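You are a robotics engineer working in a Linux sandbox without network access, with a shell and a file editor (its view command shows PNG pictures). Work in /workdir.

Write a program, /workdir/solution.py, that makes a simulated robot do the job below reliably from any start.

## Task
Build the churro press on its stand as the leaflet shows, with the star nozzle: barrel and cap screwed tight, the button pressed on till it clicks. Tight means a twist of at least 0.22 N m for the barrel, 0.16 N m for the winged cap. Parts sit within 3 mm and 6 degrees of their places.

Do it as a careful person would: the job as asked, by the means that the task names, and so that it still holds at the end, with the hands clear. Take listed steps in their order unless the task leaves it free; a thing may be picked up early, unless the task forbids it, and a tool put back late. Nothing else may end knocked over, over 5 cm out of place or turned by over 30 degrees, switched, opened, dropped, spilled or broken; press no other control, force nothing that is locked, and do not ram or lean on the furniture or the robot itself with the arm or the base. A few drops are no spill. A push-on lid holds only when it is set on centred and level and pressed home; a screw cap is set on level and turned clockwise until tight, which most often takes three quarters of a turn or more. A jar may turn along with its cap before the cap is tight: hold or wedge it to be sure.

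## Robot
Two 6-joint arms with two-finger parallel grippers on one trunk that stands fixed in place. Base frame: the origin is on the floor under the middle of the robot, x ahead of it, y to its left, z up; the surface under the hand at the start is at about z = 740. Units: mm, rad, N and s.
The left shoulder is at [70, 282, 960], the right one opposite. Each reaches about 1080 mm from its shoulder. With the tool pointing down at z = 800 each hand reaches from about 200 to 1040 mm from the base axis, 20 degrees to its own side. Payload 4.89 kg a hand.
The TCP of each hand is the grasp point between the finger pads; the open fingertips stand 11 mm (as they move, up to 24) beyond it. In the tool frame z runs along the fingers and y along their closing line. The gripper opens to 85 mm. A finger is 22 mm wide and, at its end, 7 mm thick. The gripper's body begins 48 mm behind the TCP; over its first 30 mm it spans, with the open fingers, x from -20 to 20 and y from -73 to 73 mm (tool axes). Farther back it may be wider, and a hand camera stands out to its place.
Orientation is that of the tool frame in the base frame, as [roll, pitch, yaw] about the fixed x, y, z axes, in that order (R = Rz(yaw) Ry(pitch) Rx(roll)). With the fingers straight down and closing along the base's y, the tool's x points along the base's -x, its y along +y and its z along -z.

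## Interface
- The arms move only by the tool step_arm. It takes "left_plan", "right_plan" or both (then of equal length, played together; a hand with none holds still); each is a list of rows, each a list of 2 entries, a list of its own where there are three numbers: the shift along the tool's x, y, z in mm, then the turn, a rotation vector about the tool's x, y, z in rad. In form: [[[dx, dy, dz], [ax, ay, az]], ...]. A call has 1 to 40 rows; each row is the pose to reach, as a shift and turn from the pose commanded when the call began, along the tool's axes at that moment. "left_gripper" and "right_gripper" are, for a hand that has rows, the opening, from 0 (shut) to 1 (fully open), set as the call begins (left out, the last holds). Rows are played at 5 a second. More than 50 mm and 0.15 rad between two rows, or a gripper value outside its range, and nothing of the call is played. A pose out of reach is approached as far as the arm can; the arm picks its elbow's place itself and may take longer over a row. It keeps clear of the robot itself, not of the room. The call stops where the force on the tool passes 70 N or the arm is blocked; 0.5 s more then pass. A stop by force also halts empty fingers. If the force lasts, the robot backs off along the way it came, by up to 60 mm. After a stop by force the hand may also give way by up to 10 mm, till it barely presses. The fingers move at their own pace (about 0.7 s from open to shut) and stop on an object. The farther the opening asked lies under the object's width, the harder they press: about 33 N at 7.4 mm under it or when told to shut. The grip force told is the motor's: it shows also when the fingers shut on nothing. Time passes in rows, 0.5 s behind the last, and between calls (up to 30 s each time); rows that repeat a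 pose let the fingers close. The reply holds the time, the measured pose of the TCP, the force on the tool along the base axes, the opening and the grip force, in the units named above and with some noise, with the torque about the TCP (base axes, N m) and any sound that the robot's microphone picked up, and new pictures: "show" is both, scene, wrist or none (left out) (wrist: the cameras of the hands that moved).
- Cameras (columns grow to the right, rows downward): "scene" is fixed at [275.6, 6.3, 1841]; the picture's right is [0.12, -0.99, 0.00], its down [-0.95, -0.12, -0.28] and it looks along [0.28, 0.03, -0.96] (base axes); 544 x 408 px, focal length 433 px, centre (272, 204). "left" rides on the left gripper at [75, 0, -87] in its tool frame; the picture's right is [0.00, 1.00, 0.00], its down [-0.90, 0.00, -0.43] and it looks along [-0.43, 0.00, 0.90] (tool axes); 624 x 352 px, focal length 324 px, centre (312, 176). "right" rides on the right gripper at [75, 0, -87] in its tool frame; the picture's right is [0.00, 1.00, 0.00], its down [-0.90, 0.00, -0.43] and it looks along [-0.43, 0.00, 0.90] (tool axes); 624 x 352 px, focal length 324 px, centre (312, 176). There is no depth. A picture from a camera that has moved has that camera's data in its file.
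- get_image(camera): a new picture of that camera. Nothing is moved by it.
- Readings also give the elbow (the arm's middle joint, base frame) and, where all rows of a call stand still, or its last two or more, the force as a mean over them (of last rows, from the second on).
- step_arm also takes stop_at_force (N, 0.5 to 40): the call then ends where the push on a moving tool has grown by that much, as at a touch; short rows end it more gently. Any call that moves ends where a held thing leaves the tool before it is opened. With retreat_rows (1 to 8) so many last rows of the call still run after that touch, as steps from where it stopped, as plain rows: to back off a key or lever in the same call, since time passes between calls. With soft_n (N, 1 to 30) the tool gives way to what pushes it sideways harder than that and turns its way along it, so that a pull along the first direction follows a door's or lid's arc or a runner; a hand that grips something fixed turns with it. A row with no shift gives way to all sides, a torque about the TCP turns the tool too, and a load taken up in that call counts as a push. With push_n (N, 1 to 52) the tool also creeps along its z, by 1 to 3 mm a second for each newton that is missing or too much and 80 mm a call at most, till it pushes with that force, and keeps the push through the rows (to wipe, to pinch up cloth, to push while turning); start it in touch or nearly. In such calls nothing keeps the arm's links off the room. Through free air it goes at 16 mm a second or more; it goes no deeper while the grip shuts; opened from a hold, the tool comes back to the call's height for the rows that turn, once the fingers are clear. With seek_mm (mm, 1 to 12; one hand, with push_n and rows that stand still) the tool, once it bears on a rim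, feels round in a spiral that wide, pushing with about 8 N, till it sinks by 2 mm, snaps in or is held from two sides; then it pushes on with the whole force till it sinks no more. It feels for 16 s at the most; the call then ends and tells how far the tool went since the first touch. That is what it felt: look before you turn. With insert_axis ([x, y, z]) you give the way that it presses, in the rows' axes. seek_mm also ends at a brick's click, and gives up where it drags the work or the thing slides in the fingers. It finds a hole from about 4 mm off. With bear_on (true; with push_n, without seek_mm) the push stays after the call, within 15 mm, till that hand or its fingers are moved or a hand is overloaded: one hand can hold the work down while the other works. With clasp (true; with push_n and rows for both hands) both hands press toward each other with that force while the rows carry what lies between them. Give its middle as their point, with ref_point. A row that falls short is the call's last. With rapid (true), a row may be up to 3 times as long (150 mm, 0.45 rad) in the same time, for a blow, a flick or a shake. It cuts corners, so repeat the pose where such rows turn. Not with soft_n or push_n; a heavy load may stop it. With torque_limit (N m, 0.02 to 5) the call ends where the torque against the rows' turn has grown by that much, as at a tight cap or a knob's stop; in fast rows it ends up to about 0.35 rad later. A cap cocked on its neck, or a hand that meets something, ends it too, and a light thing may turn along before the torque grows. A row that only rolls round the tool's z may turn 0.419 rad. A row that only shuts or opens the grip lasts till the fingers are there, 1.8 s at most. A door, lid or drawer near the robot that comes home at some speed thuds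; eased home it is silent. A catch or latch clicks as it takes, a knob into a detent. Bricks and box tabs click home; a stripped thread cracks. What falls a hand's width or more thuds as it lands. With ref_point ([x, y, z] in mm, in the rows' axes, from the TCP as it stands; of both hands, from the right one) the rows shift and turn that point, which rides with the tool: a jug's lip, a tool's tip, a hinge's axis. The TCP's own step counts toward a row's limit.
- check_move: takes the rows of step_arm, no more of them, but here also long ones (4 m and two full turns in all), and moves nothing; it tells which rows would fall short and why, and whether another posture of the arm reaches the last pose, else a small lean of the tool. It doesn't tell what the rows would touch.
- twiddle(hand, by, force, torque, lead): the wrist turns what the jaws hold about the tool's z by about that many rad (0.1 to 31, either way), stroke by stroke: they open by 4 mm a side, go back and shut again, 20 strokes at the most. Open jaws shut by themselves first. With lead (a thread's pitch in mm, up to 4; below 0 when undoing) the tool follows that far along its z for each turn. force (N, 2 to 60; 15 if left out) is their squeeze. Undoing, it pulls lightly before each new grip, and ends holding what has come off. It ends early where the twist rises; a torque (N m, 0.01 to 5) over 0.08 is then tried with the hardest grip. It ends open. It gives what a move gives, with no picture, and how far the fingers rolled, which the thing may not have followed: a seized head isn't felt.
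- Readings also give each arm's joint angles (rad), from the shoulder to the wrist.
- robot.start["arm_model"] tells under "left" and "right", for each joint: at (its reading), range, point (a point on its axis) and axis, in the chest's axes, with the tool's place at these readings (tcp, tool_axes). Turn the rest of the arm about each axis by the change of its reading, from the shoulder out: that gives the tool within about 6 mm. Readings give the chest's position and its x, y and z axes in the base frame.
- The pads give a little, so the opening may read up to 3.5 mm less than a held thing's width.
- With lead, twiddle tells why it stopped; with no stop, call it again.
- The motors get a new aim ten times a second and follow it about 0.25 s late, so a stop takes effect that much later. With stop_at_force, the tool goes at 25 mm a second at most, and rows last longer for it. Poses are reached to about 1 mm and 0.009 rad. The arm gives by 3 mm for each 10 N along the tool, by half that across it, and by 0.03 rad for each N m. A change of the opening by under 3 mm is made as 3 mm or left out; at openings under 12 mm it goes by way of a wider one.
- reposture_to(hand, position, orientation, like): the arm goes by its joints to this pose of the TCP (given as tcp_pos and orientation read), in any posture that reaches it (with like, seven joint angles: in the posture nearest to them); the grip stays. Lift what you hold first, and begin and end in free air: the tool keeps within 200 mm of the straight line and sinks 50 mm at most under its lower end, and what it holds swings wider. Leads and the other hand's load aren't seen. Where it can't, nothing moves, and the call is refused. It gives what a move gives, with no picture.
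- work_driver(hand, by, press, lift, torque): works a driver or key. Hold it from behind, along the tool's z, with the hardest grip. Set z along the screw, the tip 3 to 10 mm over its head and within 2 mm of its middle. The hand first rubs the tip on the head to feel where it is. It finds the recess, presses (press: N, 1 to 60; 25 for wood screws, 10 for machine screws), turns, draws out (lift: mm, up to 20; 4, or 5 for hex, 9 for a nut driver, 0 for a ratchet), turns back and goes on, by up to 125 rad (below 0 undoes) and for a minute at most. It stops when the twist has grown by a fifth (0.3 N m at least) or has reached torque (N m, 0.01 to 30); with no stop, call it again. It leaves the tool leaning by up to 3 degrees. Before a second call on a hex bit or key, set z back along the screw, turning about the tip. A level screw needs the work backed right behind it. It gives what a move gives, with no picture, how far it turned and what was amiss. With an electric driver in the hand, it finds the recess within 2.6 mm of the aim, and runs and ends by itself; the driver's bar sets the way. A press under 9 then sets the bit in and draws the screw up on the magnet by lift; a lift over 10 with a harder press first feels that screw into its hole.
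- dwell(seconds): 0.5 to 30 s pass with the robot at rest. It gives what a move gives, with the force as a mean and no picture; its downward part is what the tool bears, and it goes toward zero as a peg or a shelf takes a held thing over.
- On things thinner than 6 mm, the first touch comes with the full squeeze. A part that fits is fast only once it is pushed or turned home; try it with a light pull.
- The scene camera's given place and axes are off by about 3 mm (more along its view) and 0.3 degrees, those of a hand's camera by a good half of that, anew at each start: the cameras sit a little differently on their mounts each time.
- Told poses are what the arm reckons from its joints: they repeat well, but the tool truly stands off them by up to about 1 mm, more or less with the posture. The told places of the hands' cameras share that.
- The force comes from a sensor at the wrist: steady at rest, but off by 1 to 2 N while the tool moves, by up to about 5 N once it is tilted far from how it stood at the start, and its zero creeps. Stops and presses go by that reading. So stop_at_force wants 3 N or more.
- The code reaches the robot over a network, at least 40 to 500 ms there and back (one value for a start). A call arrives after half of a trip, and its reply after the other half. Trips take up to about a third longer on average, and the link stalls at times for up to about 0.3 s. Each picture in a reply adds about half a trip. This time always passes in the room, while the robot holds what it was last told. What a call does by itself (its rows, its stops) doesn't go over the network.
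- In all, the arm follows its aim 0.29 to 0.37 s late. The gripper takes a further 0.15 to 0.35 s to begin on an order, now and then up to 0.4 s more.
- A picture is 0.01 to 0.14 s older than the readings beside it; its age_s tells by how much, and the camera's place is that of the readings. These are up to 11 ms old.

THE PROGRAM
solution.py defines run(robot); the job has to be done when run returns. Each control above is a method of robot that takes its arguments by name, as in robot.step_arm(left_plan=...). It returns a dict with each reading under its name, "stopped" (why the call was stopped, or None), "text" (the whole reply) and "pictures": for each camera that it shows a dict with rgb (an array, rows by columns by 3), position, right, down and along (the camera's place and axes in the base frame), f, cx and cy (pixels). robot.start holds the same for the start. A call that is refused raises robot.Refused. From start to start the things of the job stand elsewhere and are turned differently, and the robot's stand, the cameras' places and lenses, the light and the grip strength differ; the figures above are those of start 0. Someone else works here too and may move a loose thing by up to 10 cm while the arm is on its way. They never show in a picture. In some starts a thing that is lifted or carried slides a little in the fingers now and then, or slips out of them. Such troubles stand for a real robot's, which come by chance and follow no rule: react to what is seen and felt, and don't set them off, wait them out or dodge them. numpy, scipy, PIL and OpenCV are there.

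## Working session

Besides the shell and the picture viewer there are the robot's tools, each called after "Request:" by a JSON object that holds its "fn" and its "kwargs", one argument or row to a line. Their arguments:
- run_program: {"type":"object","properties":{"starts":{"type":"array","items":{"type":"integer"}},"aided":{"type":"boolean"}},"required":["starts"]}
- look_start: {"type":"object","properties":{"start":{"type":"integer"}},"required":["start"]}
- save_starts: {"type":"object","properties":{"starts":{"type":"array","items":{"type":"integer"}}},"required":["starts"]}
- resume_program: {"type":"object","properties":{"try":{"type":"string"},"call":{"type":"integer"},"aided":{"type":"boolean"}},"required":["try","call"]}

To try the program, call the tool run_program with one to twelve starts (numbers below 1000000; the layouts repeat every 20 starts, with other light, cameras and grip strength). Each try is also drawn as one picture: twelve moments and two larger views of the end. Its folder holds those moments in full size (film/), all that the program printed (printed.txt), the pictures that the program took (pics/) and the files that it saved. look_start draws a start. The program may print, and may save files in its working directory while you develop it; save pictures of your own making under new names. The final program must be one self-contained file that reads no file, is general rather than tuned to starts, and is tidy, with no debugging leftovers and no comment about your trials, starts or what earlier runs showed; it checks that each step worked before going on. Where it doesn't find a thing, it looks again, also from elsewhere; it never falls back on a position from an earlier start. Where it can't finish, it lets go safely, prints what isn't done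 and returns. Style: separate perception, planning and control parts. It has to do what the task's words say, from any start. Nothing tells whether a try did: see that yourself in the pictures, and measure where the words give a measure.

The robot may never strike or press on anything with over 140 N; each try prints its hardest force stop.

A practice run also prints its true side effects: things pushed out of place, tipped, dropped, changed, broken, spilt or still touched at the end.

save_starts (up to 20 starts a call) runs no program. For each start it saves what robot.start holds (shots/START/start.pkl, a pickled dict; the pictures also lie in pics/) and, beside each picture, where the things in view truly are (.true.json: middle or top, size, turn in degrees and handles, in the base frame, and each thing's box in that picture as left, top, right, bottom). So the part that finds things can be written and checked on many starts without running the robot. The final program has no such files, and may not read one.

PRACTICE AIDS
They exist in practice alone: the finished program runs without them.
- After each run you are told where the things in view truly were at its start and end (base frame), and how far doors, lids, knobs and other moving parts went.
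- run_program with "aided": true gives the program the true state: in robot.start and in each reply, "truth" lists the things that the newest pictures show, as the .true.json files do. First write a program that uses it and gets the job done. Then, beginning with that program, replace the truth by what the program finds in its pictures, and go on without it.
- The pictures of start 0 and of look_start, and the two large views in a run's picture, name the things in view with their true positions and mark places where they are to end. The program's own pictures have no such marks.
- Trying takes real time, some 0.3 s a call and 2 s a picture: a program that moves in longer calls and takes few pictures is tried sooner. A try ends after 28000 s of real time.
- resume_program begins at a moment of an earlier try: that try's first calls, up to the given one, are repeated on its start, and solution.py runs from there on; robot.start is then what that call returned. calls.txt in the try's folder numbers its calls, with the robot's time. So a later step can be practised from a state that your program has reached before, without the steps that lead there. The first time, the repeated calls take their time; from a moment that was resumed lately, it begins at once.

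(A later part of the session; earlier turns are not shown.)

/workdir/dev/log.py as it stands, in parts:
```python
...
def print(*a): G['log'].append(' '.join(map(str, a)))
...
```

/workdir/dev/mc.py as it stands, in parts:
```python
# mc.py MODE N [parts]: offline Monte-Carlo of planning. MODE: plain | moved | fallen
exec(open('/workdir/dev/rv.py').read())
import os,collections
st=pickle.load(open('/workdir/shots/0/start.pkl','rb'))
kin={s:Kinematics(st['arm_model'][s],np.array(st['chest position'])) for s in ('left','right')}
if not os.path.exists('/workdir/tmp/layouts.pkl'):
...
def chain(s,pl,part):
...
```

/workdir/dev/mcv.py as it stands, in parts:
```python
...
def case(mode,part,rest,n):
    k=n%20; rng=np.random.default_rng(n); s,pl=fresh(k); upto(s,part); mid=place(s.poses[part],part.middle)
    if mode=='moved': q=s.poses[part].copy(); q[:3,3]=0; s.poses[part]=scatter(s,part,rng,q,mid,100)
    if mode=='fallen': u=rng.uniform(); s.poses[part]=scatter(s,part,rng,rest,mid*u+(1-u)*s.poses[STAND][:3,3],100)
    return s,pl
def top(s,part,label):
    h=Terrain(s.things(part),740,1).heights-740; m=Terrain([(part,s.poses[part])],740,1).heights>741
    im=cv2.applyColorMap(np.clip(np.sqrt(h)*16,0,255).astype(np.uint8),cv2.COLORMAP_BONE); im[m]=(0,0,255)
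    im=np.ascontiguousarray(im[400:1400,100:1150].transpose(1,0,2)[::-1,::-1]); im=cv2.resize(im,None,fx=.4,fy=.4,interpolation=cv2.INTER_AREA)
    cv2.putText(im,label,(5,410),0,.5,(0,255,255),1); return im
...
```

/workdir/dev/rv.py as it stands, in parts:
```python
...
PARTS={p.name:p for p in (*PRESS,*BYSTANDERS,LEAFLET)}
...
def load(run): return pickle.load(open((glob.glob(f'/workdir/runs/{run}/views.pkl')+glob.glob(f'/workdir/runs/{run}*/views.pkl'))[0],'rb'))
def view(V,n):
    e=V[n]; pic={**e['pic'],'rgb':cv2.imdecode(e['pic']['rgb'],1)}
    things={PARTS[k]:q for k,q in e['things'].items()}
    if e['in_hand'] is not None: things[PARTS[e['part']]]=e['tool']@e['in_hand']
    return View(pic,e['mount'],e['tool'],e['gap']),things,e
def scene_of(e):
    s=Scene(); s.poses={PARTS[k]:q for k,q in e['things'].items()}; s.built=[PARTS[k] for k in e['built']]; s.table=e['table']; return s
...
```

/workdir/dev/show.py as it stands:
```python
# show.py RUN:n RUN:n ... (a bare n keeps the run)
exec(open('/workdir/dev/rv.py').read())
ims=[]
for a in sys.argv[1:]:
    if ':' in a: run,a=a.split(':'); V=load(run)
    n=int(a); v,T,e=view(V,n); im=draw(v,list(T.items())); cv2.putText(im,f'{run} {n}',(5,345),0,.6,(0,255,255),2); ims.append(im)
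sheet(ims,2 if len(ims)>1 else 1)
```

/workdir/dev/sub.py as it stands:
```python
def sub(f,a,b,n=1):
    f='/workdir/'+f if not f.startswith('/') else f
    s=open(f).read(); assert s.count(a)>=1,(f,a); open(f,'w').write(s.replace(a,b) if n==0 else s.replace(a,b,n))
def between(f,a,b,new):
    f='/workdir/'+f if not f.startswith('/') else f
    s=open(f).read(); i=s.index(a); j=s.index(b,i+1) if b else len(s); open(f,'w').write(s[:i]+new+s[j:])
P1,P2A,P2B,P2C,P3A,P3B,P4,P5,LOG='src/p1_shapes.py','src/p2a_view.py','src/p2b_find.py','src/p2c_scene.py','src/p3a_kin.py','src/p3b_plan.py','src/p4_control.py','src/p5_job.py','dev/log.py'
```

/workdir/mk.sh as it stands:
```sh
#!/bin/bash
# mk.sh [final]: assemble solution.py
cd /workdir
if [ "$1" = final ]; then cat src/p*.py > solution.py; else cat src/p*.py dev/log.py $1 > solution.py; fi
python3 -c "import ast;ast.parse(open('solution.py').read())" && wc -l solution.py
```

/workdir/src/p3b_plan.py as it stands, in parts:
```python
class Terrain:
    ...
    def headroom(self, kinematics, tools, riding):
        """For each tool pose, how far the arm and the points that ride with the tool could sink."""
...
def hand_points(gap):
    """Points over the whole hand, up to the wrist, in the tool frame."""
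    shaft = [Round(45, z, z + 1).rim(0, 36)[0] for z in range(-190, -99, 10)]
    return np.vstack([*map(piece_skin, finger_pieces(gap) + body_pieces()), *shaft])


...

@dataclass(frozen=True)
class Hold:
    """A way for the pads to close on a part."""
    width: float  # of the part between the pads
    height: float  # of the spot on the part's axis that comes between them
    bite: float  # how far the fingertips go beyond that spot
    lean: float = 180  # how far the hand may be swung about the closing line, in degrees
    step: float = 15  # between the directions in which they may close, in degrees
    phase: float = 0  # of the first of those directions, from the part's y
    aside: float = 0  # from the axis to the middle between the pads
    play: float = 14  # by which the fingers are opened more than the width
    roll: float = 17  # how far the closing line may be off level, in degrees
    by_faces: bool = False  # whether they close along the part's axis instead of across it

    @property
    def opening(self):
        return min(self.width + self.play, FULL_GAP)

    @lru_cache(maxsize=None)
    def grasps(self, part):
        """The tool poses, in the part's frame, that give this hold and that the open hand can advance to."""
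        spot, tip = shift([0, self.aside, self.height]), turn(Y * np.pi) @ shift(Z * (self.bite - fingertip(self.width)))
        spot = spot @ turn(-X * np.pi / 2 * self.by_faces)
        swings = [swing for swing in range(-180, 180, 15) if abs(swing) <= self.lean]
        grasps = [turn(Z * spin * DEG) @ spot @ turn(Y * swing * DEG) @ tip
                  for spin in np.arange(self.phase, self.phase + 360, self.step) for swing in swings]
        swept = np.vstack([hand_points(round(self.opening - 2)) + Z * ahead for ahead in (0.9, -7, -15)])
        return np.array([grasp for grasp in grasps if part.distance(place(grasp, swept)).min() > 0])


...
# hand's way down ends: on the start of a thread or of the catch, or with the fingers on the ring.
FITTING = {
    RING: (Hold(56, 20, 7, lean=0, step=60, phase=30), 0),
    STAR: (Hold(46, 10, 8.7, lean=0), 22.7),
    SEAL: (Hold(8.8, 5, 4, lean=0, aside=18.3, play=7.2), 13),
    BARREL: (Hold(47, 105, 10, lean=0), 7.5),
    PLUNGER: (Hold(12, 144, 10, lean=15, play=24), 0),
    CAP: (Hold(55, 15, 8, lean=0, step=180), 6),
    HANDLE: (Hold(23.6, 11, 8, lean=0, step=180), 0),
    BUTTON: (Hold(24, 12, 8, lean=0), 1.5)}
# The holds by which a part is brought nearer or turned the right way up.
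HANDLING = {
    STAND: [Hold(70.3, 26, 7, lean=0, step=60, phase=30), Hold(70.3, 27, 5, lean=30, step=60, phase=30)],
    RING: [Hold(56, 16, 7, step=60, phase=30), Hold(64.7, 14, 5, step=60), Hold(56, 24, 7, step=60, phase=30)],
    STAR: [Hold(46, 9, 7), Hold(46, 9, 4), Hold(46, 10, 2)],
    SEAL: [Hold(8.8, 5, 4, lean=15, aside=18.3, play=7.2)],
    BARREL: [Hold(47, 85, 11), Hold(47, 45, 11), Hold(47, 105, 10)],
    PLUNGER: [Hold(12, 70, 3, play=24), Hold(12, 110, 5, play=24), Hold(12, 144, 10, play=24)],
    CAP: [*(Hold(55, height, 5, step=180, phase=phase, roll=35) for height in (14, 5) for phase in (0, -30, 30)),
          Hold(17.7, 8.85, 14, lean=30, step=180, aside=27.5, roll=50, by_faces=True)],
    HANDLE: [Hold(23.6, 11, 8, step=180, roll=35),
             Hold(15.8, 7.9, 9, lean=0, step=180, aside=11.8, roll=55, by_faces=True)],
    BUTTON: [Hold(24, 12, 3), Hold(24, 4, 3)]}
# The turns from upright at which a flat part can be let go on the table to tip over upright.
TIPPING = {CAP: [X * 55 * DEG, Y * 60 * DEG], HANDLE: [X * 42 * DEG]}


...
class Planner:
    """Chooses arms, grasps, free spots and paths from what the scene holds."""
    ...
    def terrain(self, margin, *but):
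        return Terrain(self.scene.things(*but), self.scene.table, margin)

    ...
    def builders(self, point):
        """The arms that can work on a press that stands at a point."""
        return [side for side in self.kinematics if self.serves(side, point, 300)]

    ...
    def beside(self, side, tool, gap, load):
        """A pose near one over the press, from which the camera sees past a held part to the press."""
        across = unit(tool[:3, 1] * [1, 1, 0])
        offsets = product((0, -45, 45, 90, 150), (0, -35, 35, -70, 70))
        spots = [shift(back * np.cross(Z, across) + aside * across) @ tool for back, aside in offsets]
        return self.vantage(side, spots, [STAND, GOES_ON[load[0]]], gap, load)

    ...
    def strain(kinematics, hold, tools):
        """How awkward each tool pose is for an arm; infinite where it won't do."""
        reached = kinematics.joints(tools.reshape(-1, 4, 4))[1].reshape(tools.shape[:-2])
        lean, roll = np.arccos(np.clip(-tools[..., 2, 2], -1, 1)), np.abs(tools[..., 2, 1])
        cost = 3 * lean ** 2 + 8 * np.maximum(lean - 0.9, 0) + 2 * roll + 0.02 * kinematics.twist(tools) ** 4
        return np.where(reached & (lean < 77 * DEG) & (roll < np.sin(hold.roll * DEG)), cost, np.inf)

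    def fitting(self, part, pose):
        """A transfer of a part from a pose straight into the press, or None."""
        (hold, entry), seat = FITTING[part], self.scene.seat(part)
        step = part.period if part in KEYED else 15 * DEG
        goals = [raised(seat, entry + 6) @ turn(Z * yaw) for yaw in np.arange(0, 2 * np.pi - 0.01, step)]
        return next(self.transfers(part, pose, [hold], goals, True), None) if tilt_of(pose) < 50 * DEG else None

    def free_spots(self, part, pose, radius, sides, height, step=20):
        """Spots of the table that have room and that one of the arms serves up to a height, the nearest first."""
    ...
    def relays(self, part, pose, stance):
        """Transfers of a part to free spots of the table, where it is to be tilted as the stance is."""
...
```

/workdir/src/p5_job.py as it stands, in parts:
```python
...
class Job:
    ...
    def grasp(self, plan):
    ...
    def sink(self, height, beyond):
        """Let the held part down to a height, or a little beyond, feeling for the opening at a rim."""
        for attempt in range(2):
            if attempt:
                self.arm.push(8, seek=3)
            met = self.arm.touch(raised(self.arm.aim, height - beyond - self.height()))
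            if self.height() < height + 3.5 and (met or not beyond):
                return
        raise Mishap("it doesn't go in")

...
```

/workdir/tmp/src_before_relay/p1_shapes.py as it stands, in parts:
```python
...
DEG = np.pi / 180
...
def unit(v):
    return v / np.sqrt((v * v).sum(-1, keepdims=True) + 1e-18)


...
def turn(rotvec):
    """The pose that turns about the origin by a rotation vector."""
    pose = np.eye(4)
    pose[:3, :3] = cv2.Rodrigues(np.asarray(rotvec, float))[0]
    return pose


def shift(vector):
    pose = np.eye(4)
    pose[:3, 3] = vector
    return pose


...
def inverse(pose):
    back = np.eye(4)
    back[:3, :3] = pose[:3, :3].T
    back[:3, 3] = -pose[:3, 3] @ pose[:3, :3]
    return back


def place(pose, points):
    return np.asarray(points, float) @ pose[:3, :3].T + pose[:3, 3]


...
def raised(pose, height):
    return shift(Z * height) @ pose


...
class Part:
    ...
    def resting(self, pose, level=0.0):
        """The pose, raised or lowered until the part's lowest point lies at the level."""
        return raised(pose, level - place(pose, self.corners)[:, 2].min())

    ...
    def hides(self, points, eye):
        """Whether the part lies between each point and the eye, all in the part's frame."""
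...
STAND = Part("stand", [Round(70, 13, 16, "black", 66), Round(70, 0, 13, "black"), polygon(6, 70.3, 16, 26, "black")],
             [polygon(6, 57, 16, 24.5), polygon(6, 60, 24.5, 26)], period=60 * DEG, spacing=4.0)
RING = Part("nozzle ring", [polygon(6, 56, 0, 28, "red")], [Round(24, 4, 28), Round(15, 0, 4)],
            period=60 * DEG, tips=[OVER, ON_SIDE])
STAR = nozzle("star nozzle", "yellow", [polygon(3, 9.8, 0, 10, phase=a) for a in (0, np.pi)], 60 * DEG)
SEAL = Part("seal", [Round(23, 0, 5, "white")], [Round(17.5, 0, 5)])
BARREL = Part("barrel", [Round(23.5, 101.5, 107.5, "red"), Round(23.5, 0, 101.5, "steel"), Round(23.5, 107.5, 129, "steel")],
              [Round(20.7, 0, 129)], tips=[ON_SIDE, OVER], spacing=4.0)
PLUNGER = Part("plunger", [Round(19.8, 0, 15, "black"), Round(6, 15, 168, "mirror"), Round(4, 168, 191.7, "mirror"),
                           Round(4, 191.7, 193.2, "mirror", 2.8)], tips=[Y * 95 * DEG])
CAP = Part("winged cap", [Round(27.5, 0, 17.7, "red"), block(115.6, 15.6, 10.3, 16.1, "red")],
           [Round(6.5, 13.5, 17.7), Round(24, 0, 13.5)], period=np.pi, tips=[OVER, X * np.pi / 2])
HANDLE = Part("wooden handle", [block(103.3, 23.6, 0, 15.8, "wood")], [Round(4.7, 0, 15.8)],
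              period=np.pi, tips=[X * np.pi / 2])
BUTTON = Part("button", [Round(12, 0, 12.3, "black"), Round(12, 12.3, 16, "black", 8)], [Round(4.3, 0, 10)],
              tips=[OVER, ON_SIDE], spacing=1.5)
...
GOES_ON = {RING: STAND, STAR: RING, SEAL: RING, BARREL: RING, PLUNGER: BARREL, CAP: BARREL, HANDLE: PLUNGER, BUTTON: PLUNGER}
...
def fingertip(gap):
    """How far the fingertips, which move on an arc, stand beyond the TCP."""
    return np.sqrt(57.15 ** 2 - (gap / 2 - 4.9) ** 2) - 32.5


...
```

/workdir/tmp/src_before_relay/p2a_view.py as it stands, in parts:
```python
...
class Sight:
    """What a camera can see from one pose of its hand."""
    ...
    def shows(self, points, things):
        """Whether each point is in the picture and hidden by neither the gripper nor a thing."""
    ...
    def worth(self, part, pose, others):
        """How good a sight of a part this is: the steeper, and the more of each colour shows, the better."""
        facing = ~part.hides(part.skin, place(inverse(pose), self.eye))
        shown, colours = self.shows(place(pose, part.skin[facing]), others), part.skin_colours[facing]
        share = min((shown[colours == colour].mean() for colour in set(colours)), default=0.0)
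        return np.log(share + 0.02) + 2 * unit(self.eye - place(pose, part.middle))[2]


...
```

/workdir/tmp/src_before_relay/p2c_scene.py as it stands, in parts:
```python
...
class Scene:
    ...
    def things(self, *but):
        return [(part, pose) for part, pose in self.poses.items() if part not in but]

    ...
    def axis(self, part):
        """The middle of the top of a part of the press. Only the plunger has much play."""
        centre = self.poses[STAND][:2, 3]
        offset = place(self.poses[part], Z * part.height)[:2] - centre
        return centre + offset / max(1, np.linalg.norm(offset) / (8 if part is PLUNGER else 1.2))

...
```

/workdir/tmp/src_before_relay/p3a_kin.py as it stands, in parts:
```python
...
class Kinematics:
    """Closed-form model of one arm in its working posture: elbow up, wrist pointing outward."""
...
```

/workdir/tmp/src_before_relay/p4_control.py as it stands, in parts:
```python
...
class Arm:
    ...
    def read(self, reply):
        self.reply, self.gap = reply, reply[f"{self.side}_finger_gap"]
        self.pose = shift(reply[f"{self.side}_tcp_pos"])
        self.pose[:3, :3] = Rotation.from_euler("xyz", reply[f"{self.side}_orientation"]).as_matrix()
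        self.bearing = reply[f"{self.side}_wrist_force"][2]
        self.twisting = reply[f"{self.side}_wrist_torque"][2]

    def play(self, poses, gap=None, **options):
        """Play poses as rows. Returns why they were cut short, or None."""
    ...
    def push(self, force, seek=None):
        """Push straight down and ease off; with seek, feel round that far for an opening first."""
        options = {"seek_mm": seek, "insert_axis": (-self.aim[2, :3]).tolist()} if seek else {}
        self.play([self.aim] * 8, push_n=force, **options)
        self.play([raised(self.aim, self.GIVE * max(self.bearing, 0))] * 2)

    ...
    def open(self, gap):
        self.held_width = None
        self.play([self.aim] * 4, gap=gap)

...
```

View /workdir/tmp/a.png

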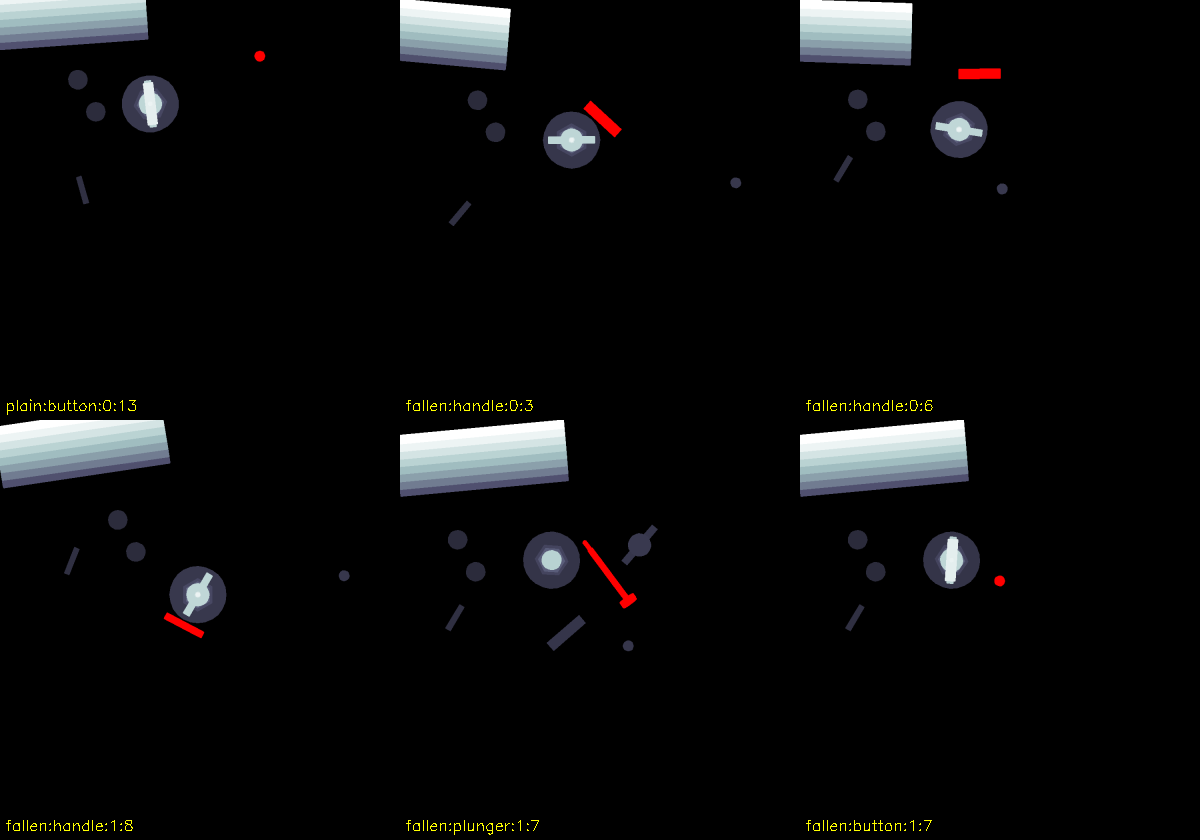

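```bash
cd /workdir && python3 - <<'EOF'
import sys; sys.argv=['x']
exec(open('/workdir/dev/mcv.py').read())
s,pl=case('plain',BUTTON,None,13)
pose=s.poses[BUTTON]
print([tuple(p[:2].round().astype(int).tolist()) for p in islice(pl.free_spots(BUTTON,pose,52,['left'],380,50),40)])
for p in pl.relays(BUTTON,pose,np.eye(4)):
    print(p.side,p.goal[:2,3].round(),bool(pl.fitting(BUTTON,BUTTON.resting(p.goal,740))),end='; ')
print(kin['left'].upper,kin['left'].fore,kin['left'].side_offset,kin['left'].wrist_offset,kin['left'].tool_length)
EOF
```

```text
[(709, -50), (709, 0), (659, -100), (659, -50), (659, 0), (609, -150), (609, -100), (609, -50), (659, 50), (609, 0), (559, -150), (659, 100), (559, -100), (559, -200), (609, 50), (559, -50), (559, 0), (609, 100), (659, 150), (509, -150), (509, -200), (559, 50), (509, -100), (509, -250), (509, -50), (609, 150), (509, 0), (659, 200), (559, 100), (509, 50), (459, -150), (459, -100), (459, -200), (459, -50), (609, 200), (459, -250), (559, 150), (509, 100), (659, 250), (459, 0)]
right [709. -50.] True; right [709.  -0.] True; right [ 659. -100.] True; right [659. -50.] True; right [659.  -0.] True; right [ 609. -150.] True; right [ 609. -100.] True; right [609. -50.] True; right [659.  50.] True; right [609.  -0.] True; right [ 559. -150.] True; right [ 559. -100.] True; right [ 559. -200.] True; right [659. 100.] True; 425.0222273163516 392.0460593147179 -134.13222 99.95647 241.99235999999993
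```

```bash
cd /workdir && cat > tmp/e.py <<'EOF'
exec(open('/workdir/dev/sub.py').read())
between(P3B,'@dataclass(frozen=True)\nclass Hold','    @property\n    def opening','''@dataclass(frozen=True)
class Hold:
    """A way for the pads to close on a part. Its angles are in degrees."""
    width: float  # of the part between the pads
    spot: tuple  # the point of the part that comes midway between them
    bite: float  # how far the fingertips go beyond that spot
    swing: float = 180  # how far the hand may be turned about the closing line
    step: float = 15  # between the directions in which the pads may close
    phase: float = 0  # of the first of those directions, from the part's y
    by_faces: bool = False  # whether they close along the part's axis instead of across it
    play: float = 14  # by which the fingers are opened more than the width
    lean: float = 62  # how far the hand may be off the upright
    roll: float = 17  # how far the closing line may be off level

''')
sub(P3B,'''        spot, tip = shift([0, self.aside, self.height]), turn(Y * np.pi) @ shift(Z * (self.bite - fingertip(self.width)))
        spot = spot @ turn(-X * np.pi / 2 * self.by_faces)
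        swings = [swing for swing in range(-180, 180, 15) if abs(swing) <= self.lean]
''','''        spot = shift(self.spot) @ turn(-X * np.pi / 2 * self.by_faces)
        tip = turn(Y * np.pi) @ shift(Z * (self.bite - fingertip(self.width)))
        swings = [swing for swing in range(-180, 180, 15) if abs(swing) <= self.swing]
''')
between(P3B,'FITTING = {','# The turns from upright at which','''FITTING = {
    RING: (Hold(56, (0, 0, 20), 7, swing=0, step=60, phase=30), 0),
    STAR: (Hold(46, (0, 0, 10), 8.7, swing=0), 22.7),
    SEAL: (Hold(8.8, (0, 18.3, 5), 4, swing=0, play=7.2), 13),
    BARREL: (Hold(47, (0, 0, 105), 10, swing=0), 7.5),
    PLUNGER: (Hold(12, (0, 0, 144), 10, swing=15, play=24), 0),
    CAP: (Hold(55, (0, 0, 15), 8, swing=0, step=180), 6),
    HANDLE: (Hold(23.6, (0, 0, 11), 8, swing=0, step=180), 0),
    BUTTON: (Hold(24, (0, 0, 12), 8, swing=0), 1.5)}
# The holds by which a part is brought nearer or turned the right way up, the best first.
HANDLING = {
    STAND: [Hold(70.3, (0, 0, z), bite, swing, step=60, phase=30) for z, bite, swing in ((26, 7, 0), (27, 5, 30))],
    RING: [Hold(56, (0, 0, 16), 7, step=60, phase=30), Hold(64.7, (0, 0, 14), 5, step=60),
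           Hold(56, (0, 0, 24), 7, step=60, phase=30)],
    STAR: [Hold(46, (0, 0, z), bite) for z, bite in ((9, 7), (9, 4), (10, 2))],
    SEAL: [Hold(8.8, (0, 18.3, 5), 4, swing=15, play=7.2)],
    BARREL: [Hold(47, (0, 0, z), 11) for z in (85, 45, 105)],
    PLUNGER: [Hold(12, (0, 0, z), bite, play=24) for z, bite in ((70, 3), (110, 5), (144, 10), (40, 5))],
    CAP: [*(Hold(55, (0, 0, z), 5, step=180, phase=phase, lean=77, roll=35) for z in (14, 5) for phase in (0, -30, 30)),
          Hold(17.7, (0, 27.5, 8.85), 14, swing=30, step=180, by_faces=True, roll=50)],
    HANDLE: [Hold(23.6, (0, 0, 11), 8, step=180, roll=35),
             *(Hold(23.6, (x, 0, 14), 4, step=180, play=8, roll=35) for x in (0, -35, 35)),
             *(Hold(15.8, (x, 11.8, 7.9), 9, swing=45, step=180, by_faces=True, play=10, roll=55) for x in (0, -35, 35))],
    BUTTON: [Hold(24, (0, 0, 12), 3), Hold(24, (0, 0, 4), 3)]}
''')
sub(P3B,'(lean < 77 * DEG)','(lean < hold.lean * DEG)')
EOF
python3 tmp/e.py; python3 - <<'EOF'
import sys; sys.argv=['x']
exec(open('/workdir/dev/mcv.py').read())
for n in range(20):
    s,pl=case('plain',BUTTON,None,n); q=s.poses[BUTTON][:2,3].copy(); c,t=chain(s,pl,BUTTON)
    if len(c)>1: print(n,q,s.poses[STAND][:2,3],c,t)
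for ri,n in ((0,3),(0,6),(1,3),(1,6),(1,8)):
    s,pl=case('fallen',HANDLE,HANDLE.rests[ri],n); print(ri,n,chain(s,pl,HANDLE))
EOF
```

```text
0 [651.38  60.14] [456.6   84.98] ['r90(45/45)', 'l0(45/45)', 'rF'] 9.516707323
13 [ 909.27 -150.2 ] [789.78 123.55] ['r0(0/0)', 'lF'] 2.2509051070000012
0 3 (['r0(15/15)', 'rF'], 1.0367981650000004)
0 6 (['r0(15/15)', 'rF'], 1.2148235090000021)
1 3 (['r42(15/50)', 'rF'], 1.3382926280000014)
1 6 (['r42(15/50)', 'rF'], 0.8110933940000002)
1 8 (['l90(30/30)', 'l42(0/48)', 'lF'], 3.9746201130000003)
```

```bash
cd /workdir && python3 - <<'EOF'
import sys; sys.argv=['x']
exec(open('/workdir/dev/mcv.py').read())
s,pl=case('plain',BUTTON,None,0)
pose=s.poses[BUTTON]
print(pose[:3,3], {p.name:q[:3,3].round() for p,q in s.things() if p not in s.built})
for p in islice(pl.relays(BUTTON,pose,np.eye(4)),30):
    print(p.side,p.goal[:2,3].round(),round(np.degrees(np.arccos(-p.grasp[2,2]))),bool(pl.fitting(BUTTON,BUTTON.resting(p.goal,740))),end='; ')
print(pl.builders(s.poses[STAND][:3,3]))
seat=s.seat(BUTTON)
for side in kin:
    k=kin[side]; hold=FITTING[BUTTON][0]
    t=raised(seat,7.5)@hold.grasps(BUTTON); print(side,np.isfinite(pl.strain(k,hold,t)).sum(),np.isfinite(pl.strain(k,hold,raised(t,s.top()+22-seat[2,3]-7.5))).sum(), pl.terrain(3,BUTTON).headroom(k,pose@hold.grasps(BUTTON),hand_points(38)).round())
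EOF
```

```text
[651.38  60.14 756.35] {'leaflet': array([886., 171., 786.]), 'round nozzle': array([670., 308., 740.]), 'square nozzle': array([751., 353., 740.]), 'button': array([651.,  60., 756.])}
['left', 'right']
left 22 22 [-309. -309. -309. -309. -309. -309. -309. -309. -309. -309. -309. -309. -309. -309. -309. -309. -309. -309. -309. -309. -309. -309. -309. -309.]
right 22 22 [-309. -309. -309. -309. -309. -309. -309. -309. -309. -309. -309. -309. -309. -309. -309. -309. -309. -309. -309. -309. -309. -309. -309. -309.]
```

```bash
cd /workdir && ./mk.sh && python3 -c "import solution" && echo ok
```

```text
1893 solution.py
ok
```

Request:
{"fn": "run_program", "kwargs": {
  "starts": [7,13,18,40,41,42],
  "aided": true
}}

```text
start 7: the program ran to its end; ended at 775 s after 355 calls; force stops 0; side effects: none; picture: runs/033_start7/film.png
truly, at the start (base frame, mm): churro press stand middle [698.0, 120.0, 753.0], turned 176.0 degrees; nozzle ring middle [368.0, 263.0, 754.0], turned 96.0 degrees; star nozzle middle [575.0, 238.0, 745.0], turned -73.0 degrees; white seal middle [546.0, 368.0, 754.0], turned -121.0 degrees; plunger middle [567.0, -26.0, 837.0], turned 73.0 degrees; wooden handle middle [516.0, 84.0, 748.0], turned -49.0 degrees; barrel middle [416.0, -242.0, 764.0], turned -153.0 degrees; winged cap middle [736.0, -99.0, 749.0], turned 139.0 degrees; black button middle [484.0, -71.0, 748.0], turned 101.0 degrees; seal rest middle [546.0, 368.0, 746.0], turned -121.0 degrees; round nozzle middle [670.0, 310.0, 745.0], turned -90.0 degrees; square nozzle middle [750.0, 355.0, 745.0], turned -90.0 degrees
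truly, at the end (base frame, mm): churro press stand middle [698.0, 120.0, 753.0], turned 176.0 degrees; nozzle ring middle [698.0, 120.0, 770.0], turned 54.0 degrees; plunger middle [698.0, 120.0, 872.0], turned 81.0 degrees; wooden handle middle [698.0, 120.0, 951.0], turned -3.0 degrees; barrel middle [698.0, 120.0, 840.0], turned 145.0 degrees; winged cap middle [698.0, 120.0, 902.0], turned 176.0 degrees; black button middle [698.0, 120.0, 967.0], turned 105.0 degrees; seal rest middle [546.0, 368.0, 746.0], turned -121.0 degrees
[355 p64 t775] END built 9 cpu 49

start 13: the program ran to its end; ended at 848 s after 385 calls; force stops 0; side effects: none; picture: runs/033_start13/film.png
truly, at the start (base frame, mm): churro press stand middle [789.0, 124.0, 753.0], turned 7.0 degrees; nozzle ring middle [778.0, 420.0, 754.0], turned -147.0 degrees; star nozzle middle [513.0, 193.0, 745.0], turned 130.0 degrees; white seal middle [574.0, 294.0, 754.0], turned -75.0 degrees; plunger middle [583.0, -73.0, 837.0], turned 143.0 degrees; wooden handle middle [814.0, -315.0, 748.0], turned 142.0 degrees; barrel middle [956.0, 28.0, 764.0], turned 178.0 degrees; winged cap middle [773.0, -57.0, 749.0], turned 159.0 degrees; black button middle [909.0, -150.0, 748.0], turned -94.0 degrees; seal rest middle [574.0, 294.0, 746.0], turned -75.0 degrees; round nozzle middle [770.0, 260.0, 745.0], turned -90.0 degrees; square nozzle middle [850.0, 305.0, 745.0], turned -90.0 degrees
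truly, at the end (base frame, mm): churro press stand middle [789.0, 124.0, 753.0], turned 7.0 degrees; nozzle ring middle [789.0, 124.0, 770.0], turned -175.0 degrees; wooden handle middle [790.0, 124.0, 951.0], turned -177.0 degrees; barrel middle [789.0, 124.0, 840.0], turned -170.0 degrees; winged cap middle [789.0, 124.0, 902.0], turned -177.0 degrees; black button middle [790.0, 124.0, 967.0], turned -71.0 degrees; seal rest middle [572.0, 294.0, 746.0], turned -75.0 degrees
[385 p74 t848] END built 9 cpu 60

start 18: the program ran to its end; ended at 750 s after 332 calls; force stops 0; side effects: none; picture: runs/033_start18/film.png
truly, at the start (base frame, mm): churro press stand middle [598.0, -16.0, 753.0], turned -65.0 degrees; nozzle ring middle [647.0, 184.0, 754.0], turned -17.0 degrees; star nozzle middle [764.0, 332.0, 745.0], turned 75.0 degrees; white seal middle [645.0, 293.0, 754.0], turned -98.0 degrees; plunger middle [568.0, -203.0, 837.0], turned -55.0 degrees; wooden handle middle [883.0, -71.0, 748.0], turned 148.0 degrees; barrel middle [654.0, -343.0, 764.0], turned -25.0 degrees; winged cap middle [797.0, 59.0, 749.0], turned 44.0 degrees; black button middle [649.0, -154.0, 748.0], turned 97.0 degrees; seal rest middle [645.0, 293.0, 746.0], turned -98.0 degrees; round nozzle middle [720.0, 210.0, 745.0], turned -90.0 degrees; square nozzle middle [800.0, 255.0, 745.0], turned -90.0 degrees
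truly, at the end (base frame, mm): churro press stand middle [598.0, -16.0, 753.0], turned -66.0 degrees; nozzle ring middle [598.0, -16.0, 770.0], turned -7.0 degrees; plunger middle [598.0, -16.0, 872.0], turned -33.0 degrees; wooden handle middle [597.0, -15.0, 951.0], turned 113.0 degrees; barrel middle [598.0, -16.0, 840.0], turned -4.0 degrees; winged cap middle [598.0, -16.0, 902.0], turned -67.0 degrees
button: it slipped out of the fingers
[332 p64 t750] END built 9 cpu 50

start 40: the program ran to its end; ended at 770 s after 324 calls; force stops 0; side effects: none; picture: runs/033_start40/film.png
truly, at the start (base frame, mm): churro press stand middle [457.0, 86.0, 753.0], turned -74.0 degrees; nozzle ring middle [615.0, 151.0, 754.0], turned 43.0 degrees; star nozzle middle [799.0, 263.0, 745.0], turned -174.0 degrees; white seal middle [594.0, 417.0, 754.0], turned -84.0 degrees; plunger middle [781.0, -221.0, 837.0], turned -64.0 degrees; wooden handle middle [694.0, 170.0, 748.0], turned 80.0 degrees; barrel middle [814.0, -47.0, 764.0], turned -142.0 degrees; winged cap middle [607.0, -256.0, 749.0], turned -64.0 degrees; black button middle [653.0, 61.0, 748.0], turned 1.0 degrees; seal rest middle [594.0, 417.0, 746.0], turned -84.0 degrees; round nozzle middle [670.0, 310.0, 745.0], turned -90.0 degrees; square nozzle middle [750.0, 355.0, 745.0], turned -90.0 degrees; leaflet middle [954.0, 301.0, 873.0], turned -87.0 degrees
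truly, at the end (base frame, mm): churro press stand middle [457.0, 86.0, 753.0], turned -74.0 degrees; nozzle ring middle [457.0, 86.0, 770.0], turned 44.0 degrees; wooden handle middle [457.0, 85.0, 951.0], turned 106.0 degrees; barrel middle [457.0, 86.0, 840.0], turned -117.0 degrees; winged cap middle [457.0, 86.0, 902.0], turned -73.0 degrees; black button middle [457.0, 85.0, 967.0], turned -10.0 degrees; seal rest middle [594.0, 417.0, 746.0], turned -84.0 degrees
[324 p60 t770] END built 9 cpu 45

start 41: the program ran to its end; ended at 673 s after 316 calls; force stops 0; side effects: none; picture: runs/033_start41/film.png
truly, at the start (base frame, mm): churro press stand middle [507.0, 129.0, 753.0], turned 154.0 degrees; nozzle ring middle [693.0, -63.0, 754.0], turned 78.0 degrees; star nozzle middle [669.0, 109.0, 745.0], turned -66.0 degrees; white seal middle [602.0, 294.0, 754.0], turned -55.0 degrees; plunger middle [463.0, -238.0, 837.0], turned 65.0 degrees; wooden handle middle [533.0, -401.0, 748.0], turned -175.0 degrees; barrel middle [585.0, -213.0, 764.0], turned -64.0 degrees; winged cap middle [446.0, -43.0, 749.0], turned 101.0 degrees; black button middle [607.0, -7.0, 748.0], turned -82.0 degrees; round nozzle middle [670.0, 210.0, 745.0], turned -90.0 degrees; seal rest middle [602.0, 294.0, 746.0], turned -55.0 degrees; square nozzle middle [750.0, 255.0, 745.0], turned -90.0 degrees; leaflet middle [947.0, 365.0, 873.0], turned -79.0 degrees
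truly, at the end (base frame, mm): churro press stand middle [507.0, 129.0, 753.0], turned 154.0 degrees; nozzle ring middle [507.0, 129.0, 770.0], turned 92.0 degrees; star nozzle middle [507.0, 128.0, 765.0], turned -74.0 degrees; white seal middle [506.0, 129.0, 772.0], turned -83.0 degrees; wooden handle middle [508.0, 129.0, 951.0], turned 156.0 degrees; barrel middle [507.0, 129.0, 840.0], turned -9.0 degrees; winged cap middle [507.0, 129.0, 902.0], turned 156.0 degrees; black button middle [507.0, 129.0, 967.0], turned -64.0 degrees
[316 p60 t673] END built 9 cpu 44

start 42: the program ran to its end; ended at 1569 s after 578 calls; force stops 0; side effects: none; picture: runs/033_start42/film.png
truly, at the start (base frame, mm): churro press stand middle [491.0, 169.0, 753.0], turned -101.0 degrees; nozzle ring middle [727.0, 77.0, 754.0], turned 65.0 degrees; star nozzle middle [662.0, 215.0, 745.0], turned -18.0 degrees; white seal middle [588.0, 453.0, 754.0], turned -119.0 degrees; plunger middle [752.0, -66.0, 837.0], turned 3.0 degrees; wooden handle middle [584.0, -237.0, 748.0], turned -32.0 degrees; barrel middle [450.0, -74.0, 764.0], turned 121.0 degrees; winged cap middle [647.0, -50.0, 749.0], turned -49.0 degrees; black button middle [475.0, -222.0, 748.0], turned 176.0 degrees; round nozzle middle [670.0, 310.0, 745.0], turned -90.0 degrees; square nozzle middle [750.0, 355.0, 745.0], turned -90.0 degrees; leaflet middle [950.0, 331.0, 873.0], turned -88.0 degrees; seal rest middle [588.0, 453.0, 746.0], turned -119.0 degrees
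truly, at the end (base frame, mm): churro press stand middle [491.0, 169.0, 753.0], turned -101.0 degrees; nozzle ring middle [491.0, 169.0, 770.0], turned 79.0 degrees; plunger middle [492.0, 169.0, 872.0], turned 35.0 degrees; wooden handle middle [492.0, 169.0, 951.0], turned 72.0 degrees; barrel middle [491.0, 169.0, 840.0], turned 82.0 degrees; winged cap middle [491.0, 169.0, 902.0], turned 72.0 degrees; black button middle [475.0, -222.0, 748.0], turned 176.0 degrees; seal rest middle [588.0, 453.0, 746.0], turned -119.0 degrees
in
wooden handle: it doesn't go in
wooden handle: it doesn't go in
wooden handle: it doesn't go in
wooden handle: it doesn't go in
Stopped, because the wooden handle couldn't be put in place. Not done: wooden handle, button
[578 p120 t1569] END built 7 cpu 84
```

```bash
cd /workdir && python3 dev/st.py 033 | cut -c1-700; grep -A32 "== wooden" runs/033_start42/log.txt | cut -c1-200; grep " base " runs/033_start42/log.txt | head -7 | cut -c1-120
```

```text
033_start7 stock missing [] rest 9.2s [('seal rest', 'err[-10.5   5.9   0.1] tilt0/0')] standyaw 176 176.0 | ring@p13:seek | barrel@p29:slid(-0.2,0.3,-0.3;-0.,-0.3,-0.4) | barrel@p30:handNONE | barrel@p33:slid(-0.9,-0.3,1.8;0.,-0.3,0.2) | t775 END built 9 cpu 49 
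033_start13 t848 END built 9 cpu 60 
033_start18 plunger@p40:slid(0.7,-0.,0.;-0.,0.3,0.) | button@p57:! stopped in row 8 (right hand): the held thing left the tool : thud  | "button: it slipped out of the fingers" | t750 END built 9 cpu 50 
033_start40 stock missing [] rest 12.0s [('seal rest', 'err[-10.5  -1.5  -0. ] tilt0/0')] standyaw -74 -74.0 | t770 END built 9 cpu 45 
033_start41 t673 END built 9 cpu 44 
033_start42 plunger@p40:slid(0.8,-0.1,-0.;0.,0.3,-0.) | cap@p47:seek | "winged cap: it doesn't go in" | handle@p55:seek | "wooden handle: it doesn't go in" | handle@p57:seek | "wooden handle: it doesn't go in" | handle@p59:seek | "wooden handle: it doesn't go in" | handle@p61:seek | "wooden handle: it doesn't go in" | handle@p67:seek | "wooden handle: it doesn't go in" | ... | "Stopped, because the wooden handle couldn't be put in place. Not done: wooden ha" | t1569 END built 7 cpu 84 
[278 p50 t681] == wooden handle
[278 p50 t681]  plan ('right', True, 'lean0/0', 'tilt0>0', array([491.5, 171.5, 948.5])) 0.1s
[281 p51 t689]  find wooden handle True 0.65 err[-0.5 -0.8 -0.1] tilt0/0 0.2s
[281 p51 t689]  plan ('right', True, 'lean0/0', 'tilt0>0', array([491.5, 171.5, 948.5])) 0.1s
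[283 p52 t695]  find wooden handle True 0.57 err[-0.8 -0.3 -0.2] tilt0/0 0.2s
[287 p52 t705]  shut 24.0 24.6
[289 p53 t708]  hand 0.57 d [-0.   0.1  0. ] [ 0.  -0.  -0.1] err[-0.2  0.2 -0.1] tilt0/0
[292 p54 t718]  hand 0.59 d [ 0. -0.  0.] [-0.  0.  0.] err[-0.6 -0.4  0.1] tilt0/0
[292 p54 t718]  base True 0.50 err[ 0.3  0.3 -0.6] tilt0/0 | e ring 0.42 [-0.7 -0.9] | barrel 0.00 [-0.8 -0.2] | lunger 0.00 [-0.9 -0.7] | ed cap 0.58 [-0.4 -0.6]
[294 p55 t721]  hand 0.59 d [-0.  0.  0.] [-0.  0.  0.] err[ 0.1 -0.4 -1. ] tilt0/0
[296 p55 t724]  touch True h26.3 [-0.7  0.2  1.5]
[297 p55 t742]   !    first touch: [2.1, -0.2, 0.1]
[298 p55 t744]  push (8,) {'seek': 3} 1.0 h26.4
[299 p55 t745]  touch True h26.4 [-0.3  0.2  1.3]
wooden handle: it doesn't go in
[301 p56 t748]  hand 0.58 d [-0. -0.  0.] [ 0.  0. -0.] err[ 0.  -0.5 -0.2] tilt0/0
[301 p56 t748]  base True 0.50 err[-0.1  0.2 -0.6] tilt0/0 | e ring 0.48 [-0.3 -0.7] | barrel 0.00 [-0.8 -0.2] | lunger 0.00 [-0.9 -0.7] | ed cap 0.56 [-0.1 -0.6]
[303 p57 t752]  hand 0.57 d [0. 0. 0.] [-0.  0.  0.] err[-0.9 -0.5  0.1] tilt0/0
[305 p57 t755]  touch True h26.5 [-0.3  0.2  1.3]
[306 p57 t773]   !    first touch: [1.9, -0.2, 0.1]
[307 p57 t774]  push (8,) {'seek': 3} 2.6 h26.5
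[308 p57 t776]  touch True h26.5 [0.  0.6 1.1]
wooden handle: it doesn't go in
[310 p58 t779]  hand 0.58 d [-0.1 -0.   0. ] [0. 0. 0.] err[-0.8 -0.2 -0.4] tilt0/0
[310 p58 t779]  base True 0.50 err[-0.4  0.2 -0.7] tilt0/0 | e ring 0.46 [-0.4 -0.9] | barrel 0.00 [-0.8 -0.2] | lunger 0.00 [-0.9 -0.7] | ed cap 0.57 [-0.  -0.7]
[312 p59 t782]  hand 0.58 d [-0.  0.  0.] [-0.  0.  0.] err[-1.1 -0.4 -0.3] tilt0/0
[314 p59 t786]  touch True h26.2 [-0.5 -0.3  2. ]
[315 p59 t803]   !    first touch: [0.8, -2.4, 0.1]
[316 p59 t805]  push (8,) {'seek': 3} 2.8 h26.6
[317 p59 t806]  touch True h26.3 [-0.5  0.3  0.7]
wooden handle: it doesn't go in
[319 p60 t810]  hand 0.57 d [-0. -0.  0.] [ 0. -0. -0.] err[-0.8 -0.4  0.1] tilt0/0
[319 p60 t810]  base True 0.50 err[-0.5 -0.1 -0.7] tilt0/0 | e ring 0.48 [-0.3 -0.9] | barrel 0.00 [-0.8 -0.2] | lunger 0.00 [-0.9 -0.7] | ed cap 0.56 [ 0.1 -0.7]
[35 p12 t97]  base True 0.48 err[-0.4  0.3 -0.4] tilt0/0
[56 p18 t142]  base True 0.40 err[-0.6  0.3 -0.6] tilt0/0 | e ring 0.63 [-0.2  0.1]
[77 p24 t188]  base True 0.48 err[-0.3  0.1 -0.8] tilt0/0 | e ring 0.60 [-0.4  0. ]
[117 p34 t288]  base True 0.54 err[-0.3  0.3 -0.4] tilt0/0 | e ring 0.63 [-0.5  0.3]
[180 p40 t447]  base True 0.46 err[-0.2  0.3 -0.9] tilt0/0 | e ring 0.37 [-0.7  0.2] | barrel 0.33 [-1.  -0.5]
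[205 p46 t514]  base True 0.47 err[-0.2  0.3 -0.3] tilt0/0 | e ring 0.63 [-0.4 -0. ] | barrel 0.47 [-0.7 -0.2] | lunger 
[215 p48 t550]  base True 0.49 err[-0.1  0.2 -0.5] tilt0/0 | e ring 0.63 [-0.3 -0.2] | barrel 0.44 [-0.8 -0.2] | lunger 
```

```bash
cd /workdir && sed -n '/== winged/,/== wooden/p' runs/033_start42/log.txt | grep -v screw | cut -c1-220; python3 dev/show.py 033_start42:46 48 54 55
```

```text
[192 p42 t480] == winged cap
[192 p42 t480]  plan ('right', True, 'lean0/0', 'tilt0>0', array([490.3, 168.6, 904.1])) 0.1s
[194 p43 t486]  find winged cap True 0.51 err[ 0.1 -0.4 -0.3] tilt0/0 0.5s
[194 p43 t486]  plan ('right', True, 'lean0/0', 'tilt0>0', array([490.3, 168.6, 904.1])) 0.1s
[196 p44 t492]  find winged cap True 0.53 err[ 0.1 -0.1 -0.5] tilt0/0 0.6s
[200 p44 t502]  shut 54.8 24.7
[202 p45 t505]  hand 0.50 d [0. 0. 0.] [-0.  -0.  -0.1] err[-0.6  0.3 -0.7] tilt0/0
[205 p46 t514]  hand 0.52 d [-0.1 -0.   0. ] [0.  0.  0.2] err[-0.5  0.5 -0.3] tilt0/0
[205 p46 t514]  base True 0.47 err[-0.2  0.3 -0.3] tilt0/0 | e ring 0.63 [-0.4 -0. ] | barrel 0.47 [-0.7 -0.2] | lunger 0.33 [-0.1 -0.9]
[207 p47 t517]  hand 0.49 d [0.1 0.1 0. ] [0.  0.  0.1] err[-0.2  0.4 -0.5] tilt0/0
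[210 p47 t526]  touch True h37.9 [-0.6  0.1  1.3]
[211 p47 t544]   !   first touch: [0.5, -2.1, -0.1]
[212 p47 t545]  push (8,) {'seek': 3} 0.7 h37.9
[213 p47 t546]  touch True h37.9 [-0.4  0.7  1.1]
winged cap: it doesn't go in
[215 p48 t550]  hand 0.41 d [-0.1 -0.1  0. ] [-0.  -0.  -0.1] err[ 0.   0.3 -0.7] tilt0/2
[215 p48 t550]  base True 0.49 err[-0.1  0.2 -0.5] tilt0/0 | e ring 0.63 [-0.3 -0.2] | barrel 0.44 [-0.8 -0.2] | lunger 0.21 [-0.9 -0.7]
[217 p49 t554]  hand 0.39 d [-0. -0.  0.] [0.  0.  0.1] err[-0.8  0.4 -1. ] tilt0/2
[220 p49 t563]  touch False h25.9 [-1.   0.2  0.6]
[222 p49 t568]  touch True h6.2 [-1.   0.3  1.6]
[234 p49 t594]  shut 54.8 24.3
[242 p49 t614]  shut 54.8 24.5
[250 p49 t635]  shut 54.8 24.4
[278 p50 t681]  seated winged cap True 0.56 [0.  0.6 0.7] err[-0.4  0.4  0. ] tilt1/0
[278 p50 t681] == wooden handle
```

View /workdir/tmp/a.png

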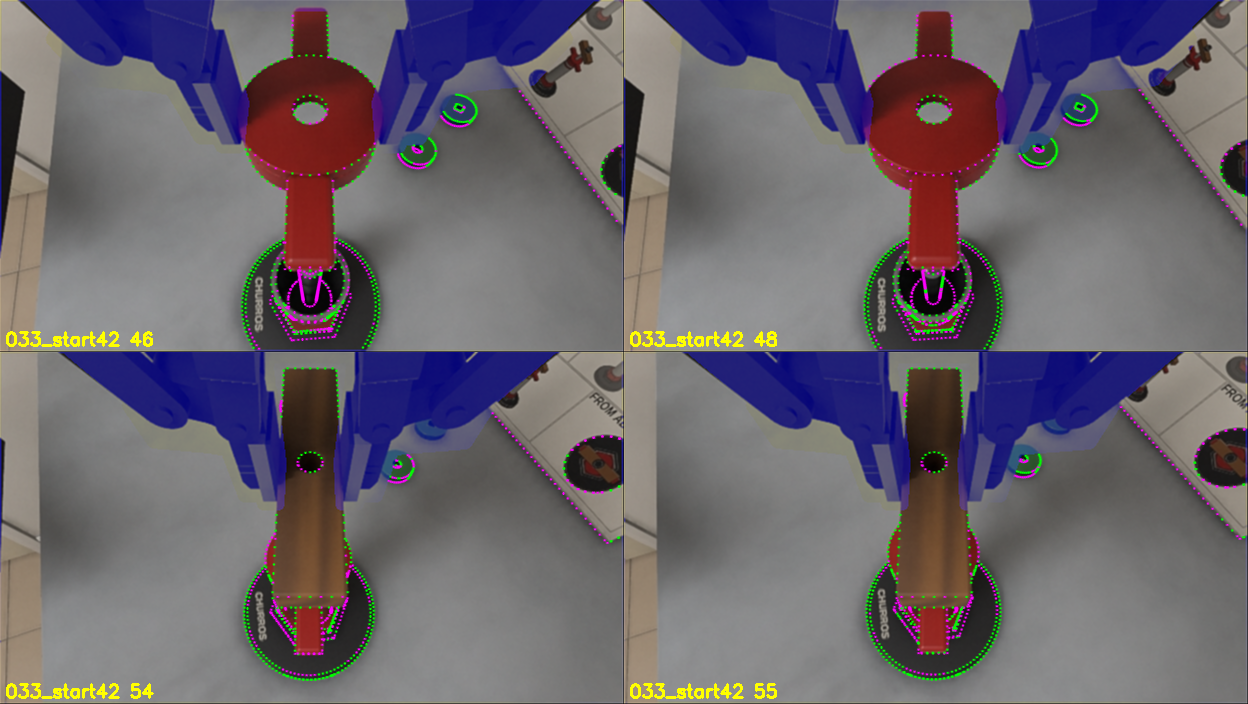

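```bash
cd /workdir && cat > tmp/e.py <<'EOF'
exec(open('/workdir/dev/sub.py').read())
sub(P2A,'''        share = min((shown[colours == colour].mean() for colour in set(colours)), default=0.0)
        return np.log(share + 0.02) + 2 * unit(self.eye - place(pose, part.middle))[2]
''','''        shares = np.array([shown[colours == colour].mean() for colour in set(colours)])
        return np.log(shares + 0.02).sum() + 2 * unit(self.eye - place(pose, part.middle))[2]
''')
sub(P2C,'''Only the plunger has much play."""''','''Only the plunger has much play, until it is capped."""''')
sub(P2C,'''(8 if part is PLUNGER else 1.2))''','''(8 if part is PLUNGER and CAP not in self.built else 1.2))''')
sub(P5,'self.arm.push(8, seek=3)','self.arm.push(8, seek=3 + self.plan.mishaps)')
EOF
python3 tmp/e.py; cat > dev/t10.py <<'EOF'
exec(open('/workdir/dev/rv.py').read())
import pickle,re
st=pickle.load(open('/workdir/shots/0/start.pkl','rb'))
kin={s:Kinematics(st['arm_model'][s],np.array(st['chest position'])) for s in ('left','right')}
for run in sys.argv[1:]:
    V=load(run); L=open(f'/workdir/runs/{run}/log.txt').read(); done=set()
    for n in [int(m) for m in re.findall(r'p(\d+) t\d+\]  base',L)]:
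        v,T,e=view(V,n); s=scene_of(e); part=PARTS[e['part']]
        if part in done: continue
        done.add(part)
        sd=re.findall(r"plan \('(\w+)'",L[:L.index(f' p{n} ')])[-1]
        pl=Planner(s,kin,{k:(lambda tool,gap:Sight({**e['pic'],'rgb':v.colour},e['mount'],tool,gap)) for k in kin})
        tool=e['tool'].copy(); tool[:2,3]+=s.seat(part)[:2,3]-(tool@e['in_hand'])[:2,3]
        t=time.time(); b=pl.beside(sd,tool,e['gap'],(part,e['in_hand']))
        g=GOES_ON[part]; tops=[]
        for sp in (b,e['tool']):
            sg=pl.sights[sd](sp,e['gap']); pts=g.skin[g.skin[:,2]>g.height-25]; pts=pts[~g.hides(pts,place(inverse(s.poses[g]),sg.eye))]
            tops.append(sg.shows(place(s.poses[g],pts),s.things(g,part)+[(part,sp@e['in_hand'])]).mean().round(2))
        print(run,n,part.name,sd,(inverse(tool)@b)[:3,3].round(),'old',(inverse(tool)@e['tool'])[:3,3].round(),'top shown new/old',*tops)
EOF
python3 dev/t10.py 033_start42 033_start7
```

```text
033_start42 12 nozzle ring left [0. 0. 0.] old [ 0. -0.  0.] top shown new/old 0.74 0.74
033_start42 18 star nozzle left [-45.   0.  -0.] old [-45.  -0.  -0.] top shown new/old 1.0 1.0
033_start42 24 seal left [-45.   0.  -0.] old [-45.   0.  -0.] top shown new/old 1.0 1.0
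033_start42 34 barrel right [0. 0. 0.] old [ 0. -0. -0.] top shown new/old 0.88 0.88
033_start42 40 plunger right [0. 0. 0.] old [-2. -0.  0.] top shown new/old 0.92 0.92
033_start42 46 winged cap right [-45.   0.   0.] old [-46.  -0.   0.] top shown new/old 1.0 1.0
033_start42 54 wooden handle right [-0. 35. -0.] old [-2. -1.  0.] top shown new/old 1.0 0.0
033_start7 12 nozzle ring left [0. 0. 0.] old [-0.  0. -0.] top shown new/old 0.69 0.69
033_start7 18 star nozzle left [-45.   0.   0.] old [-46.  -0.   0.] top shown new/old 0.83 0.83
033_start7 24 seal left [-45. -35.   1.] old [-45. -35.   1.] top shown new/old 1.0 1.0
033_start7 38 barrel right [-45.   0.   0.] old [-45.  -1.   0.] top shown new/old 1.0 0.96
033_start7 44 plunger left [0. 0. 0.] old [ 0.  0. -0.] top shown new/old 0.92 0.91
033_start7 50 winged cap right [  0. -70.   0.] old [ -0. -70.   0.] top shown new/old 0.98 0.98
033_start7 56 wooden handle left [-45.  35.  -0.] old [ 0. -0.  0.] top shown new/old 1.0 0.0
033_start7 62 button right [  0. -35.   0.] old [  0. -36.   0.] top shown new/old 0.74 0.74
```

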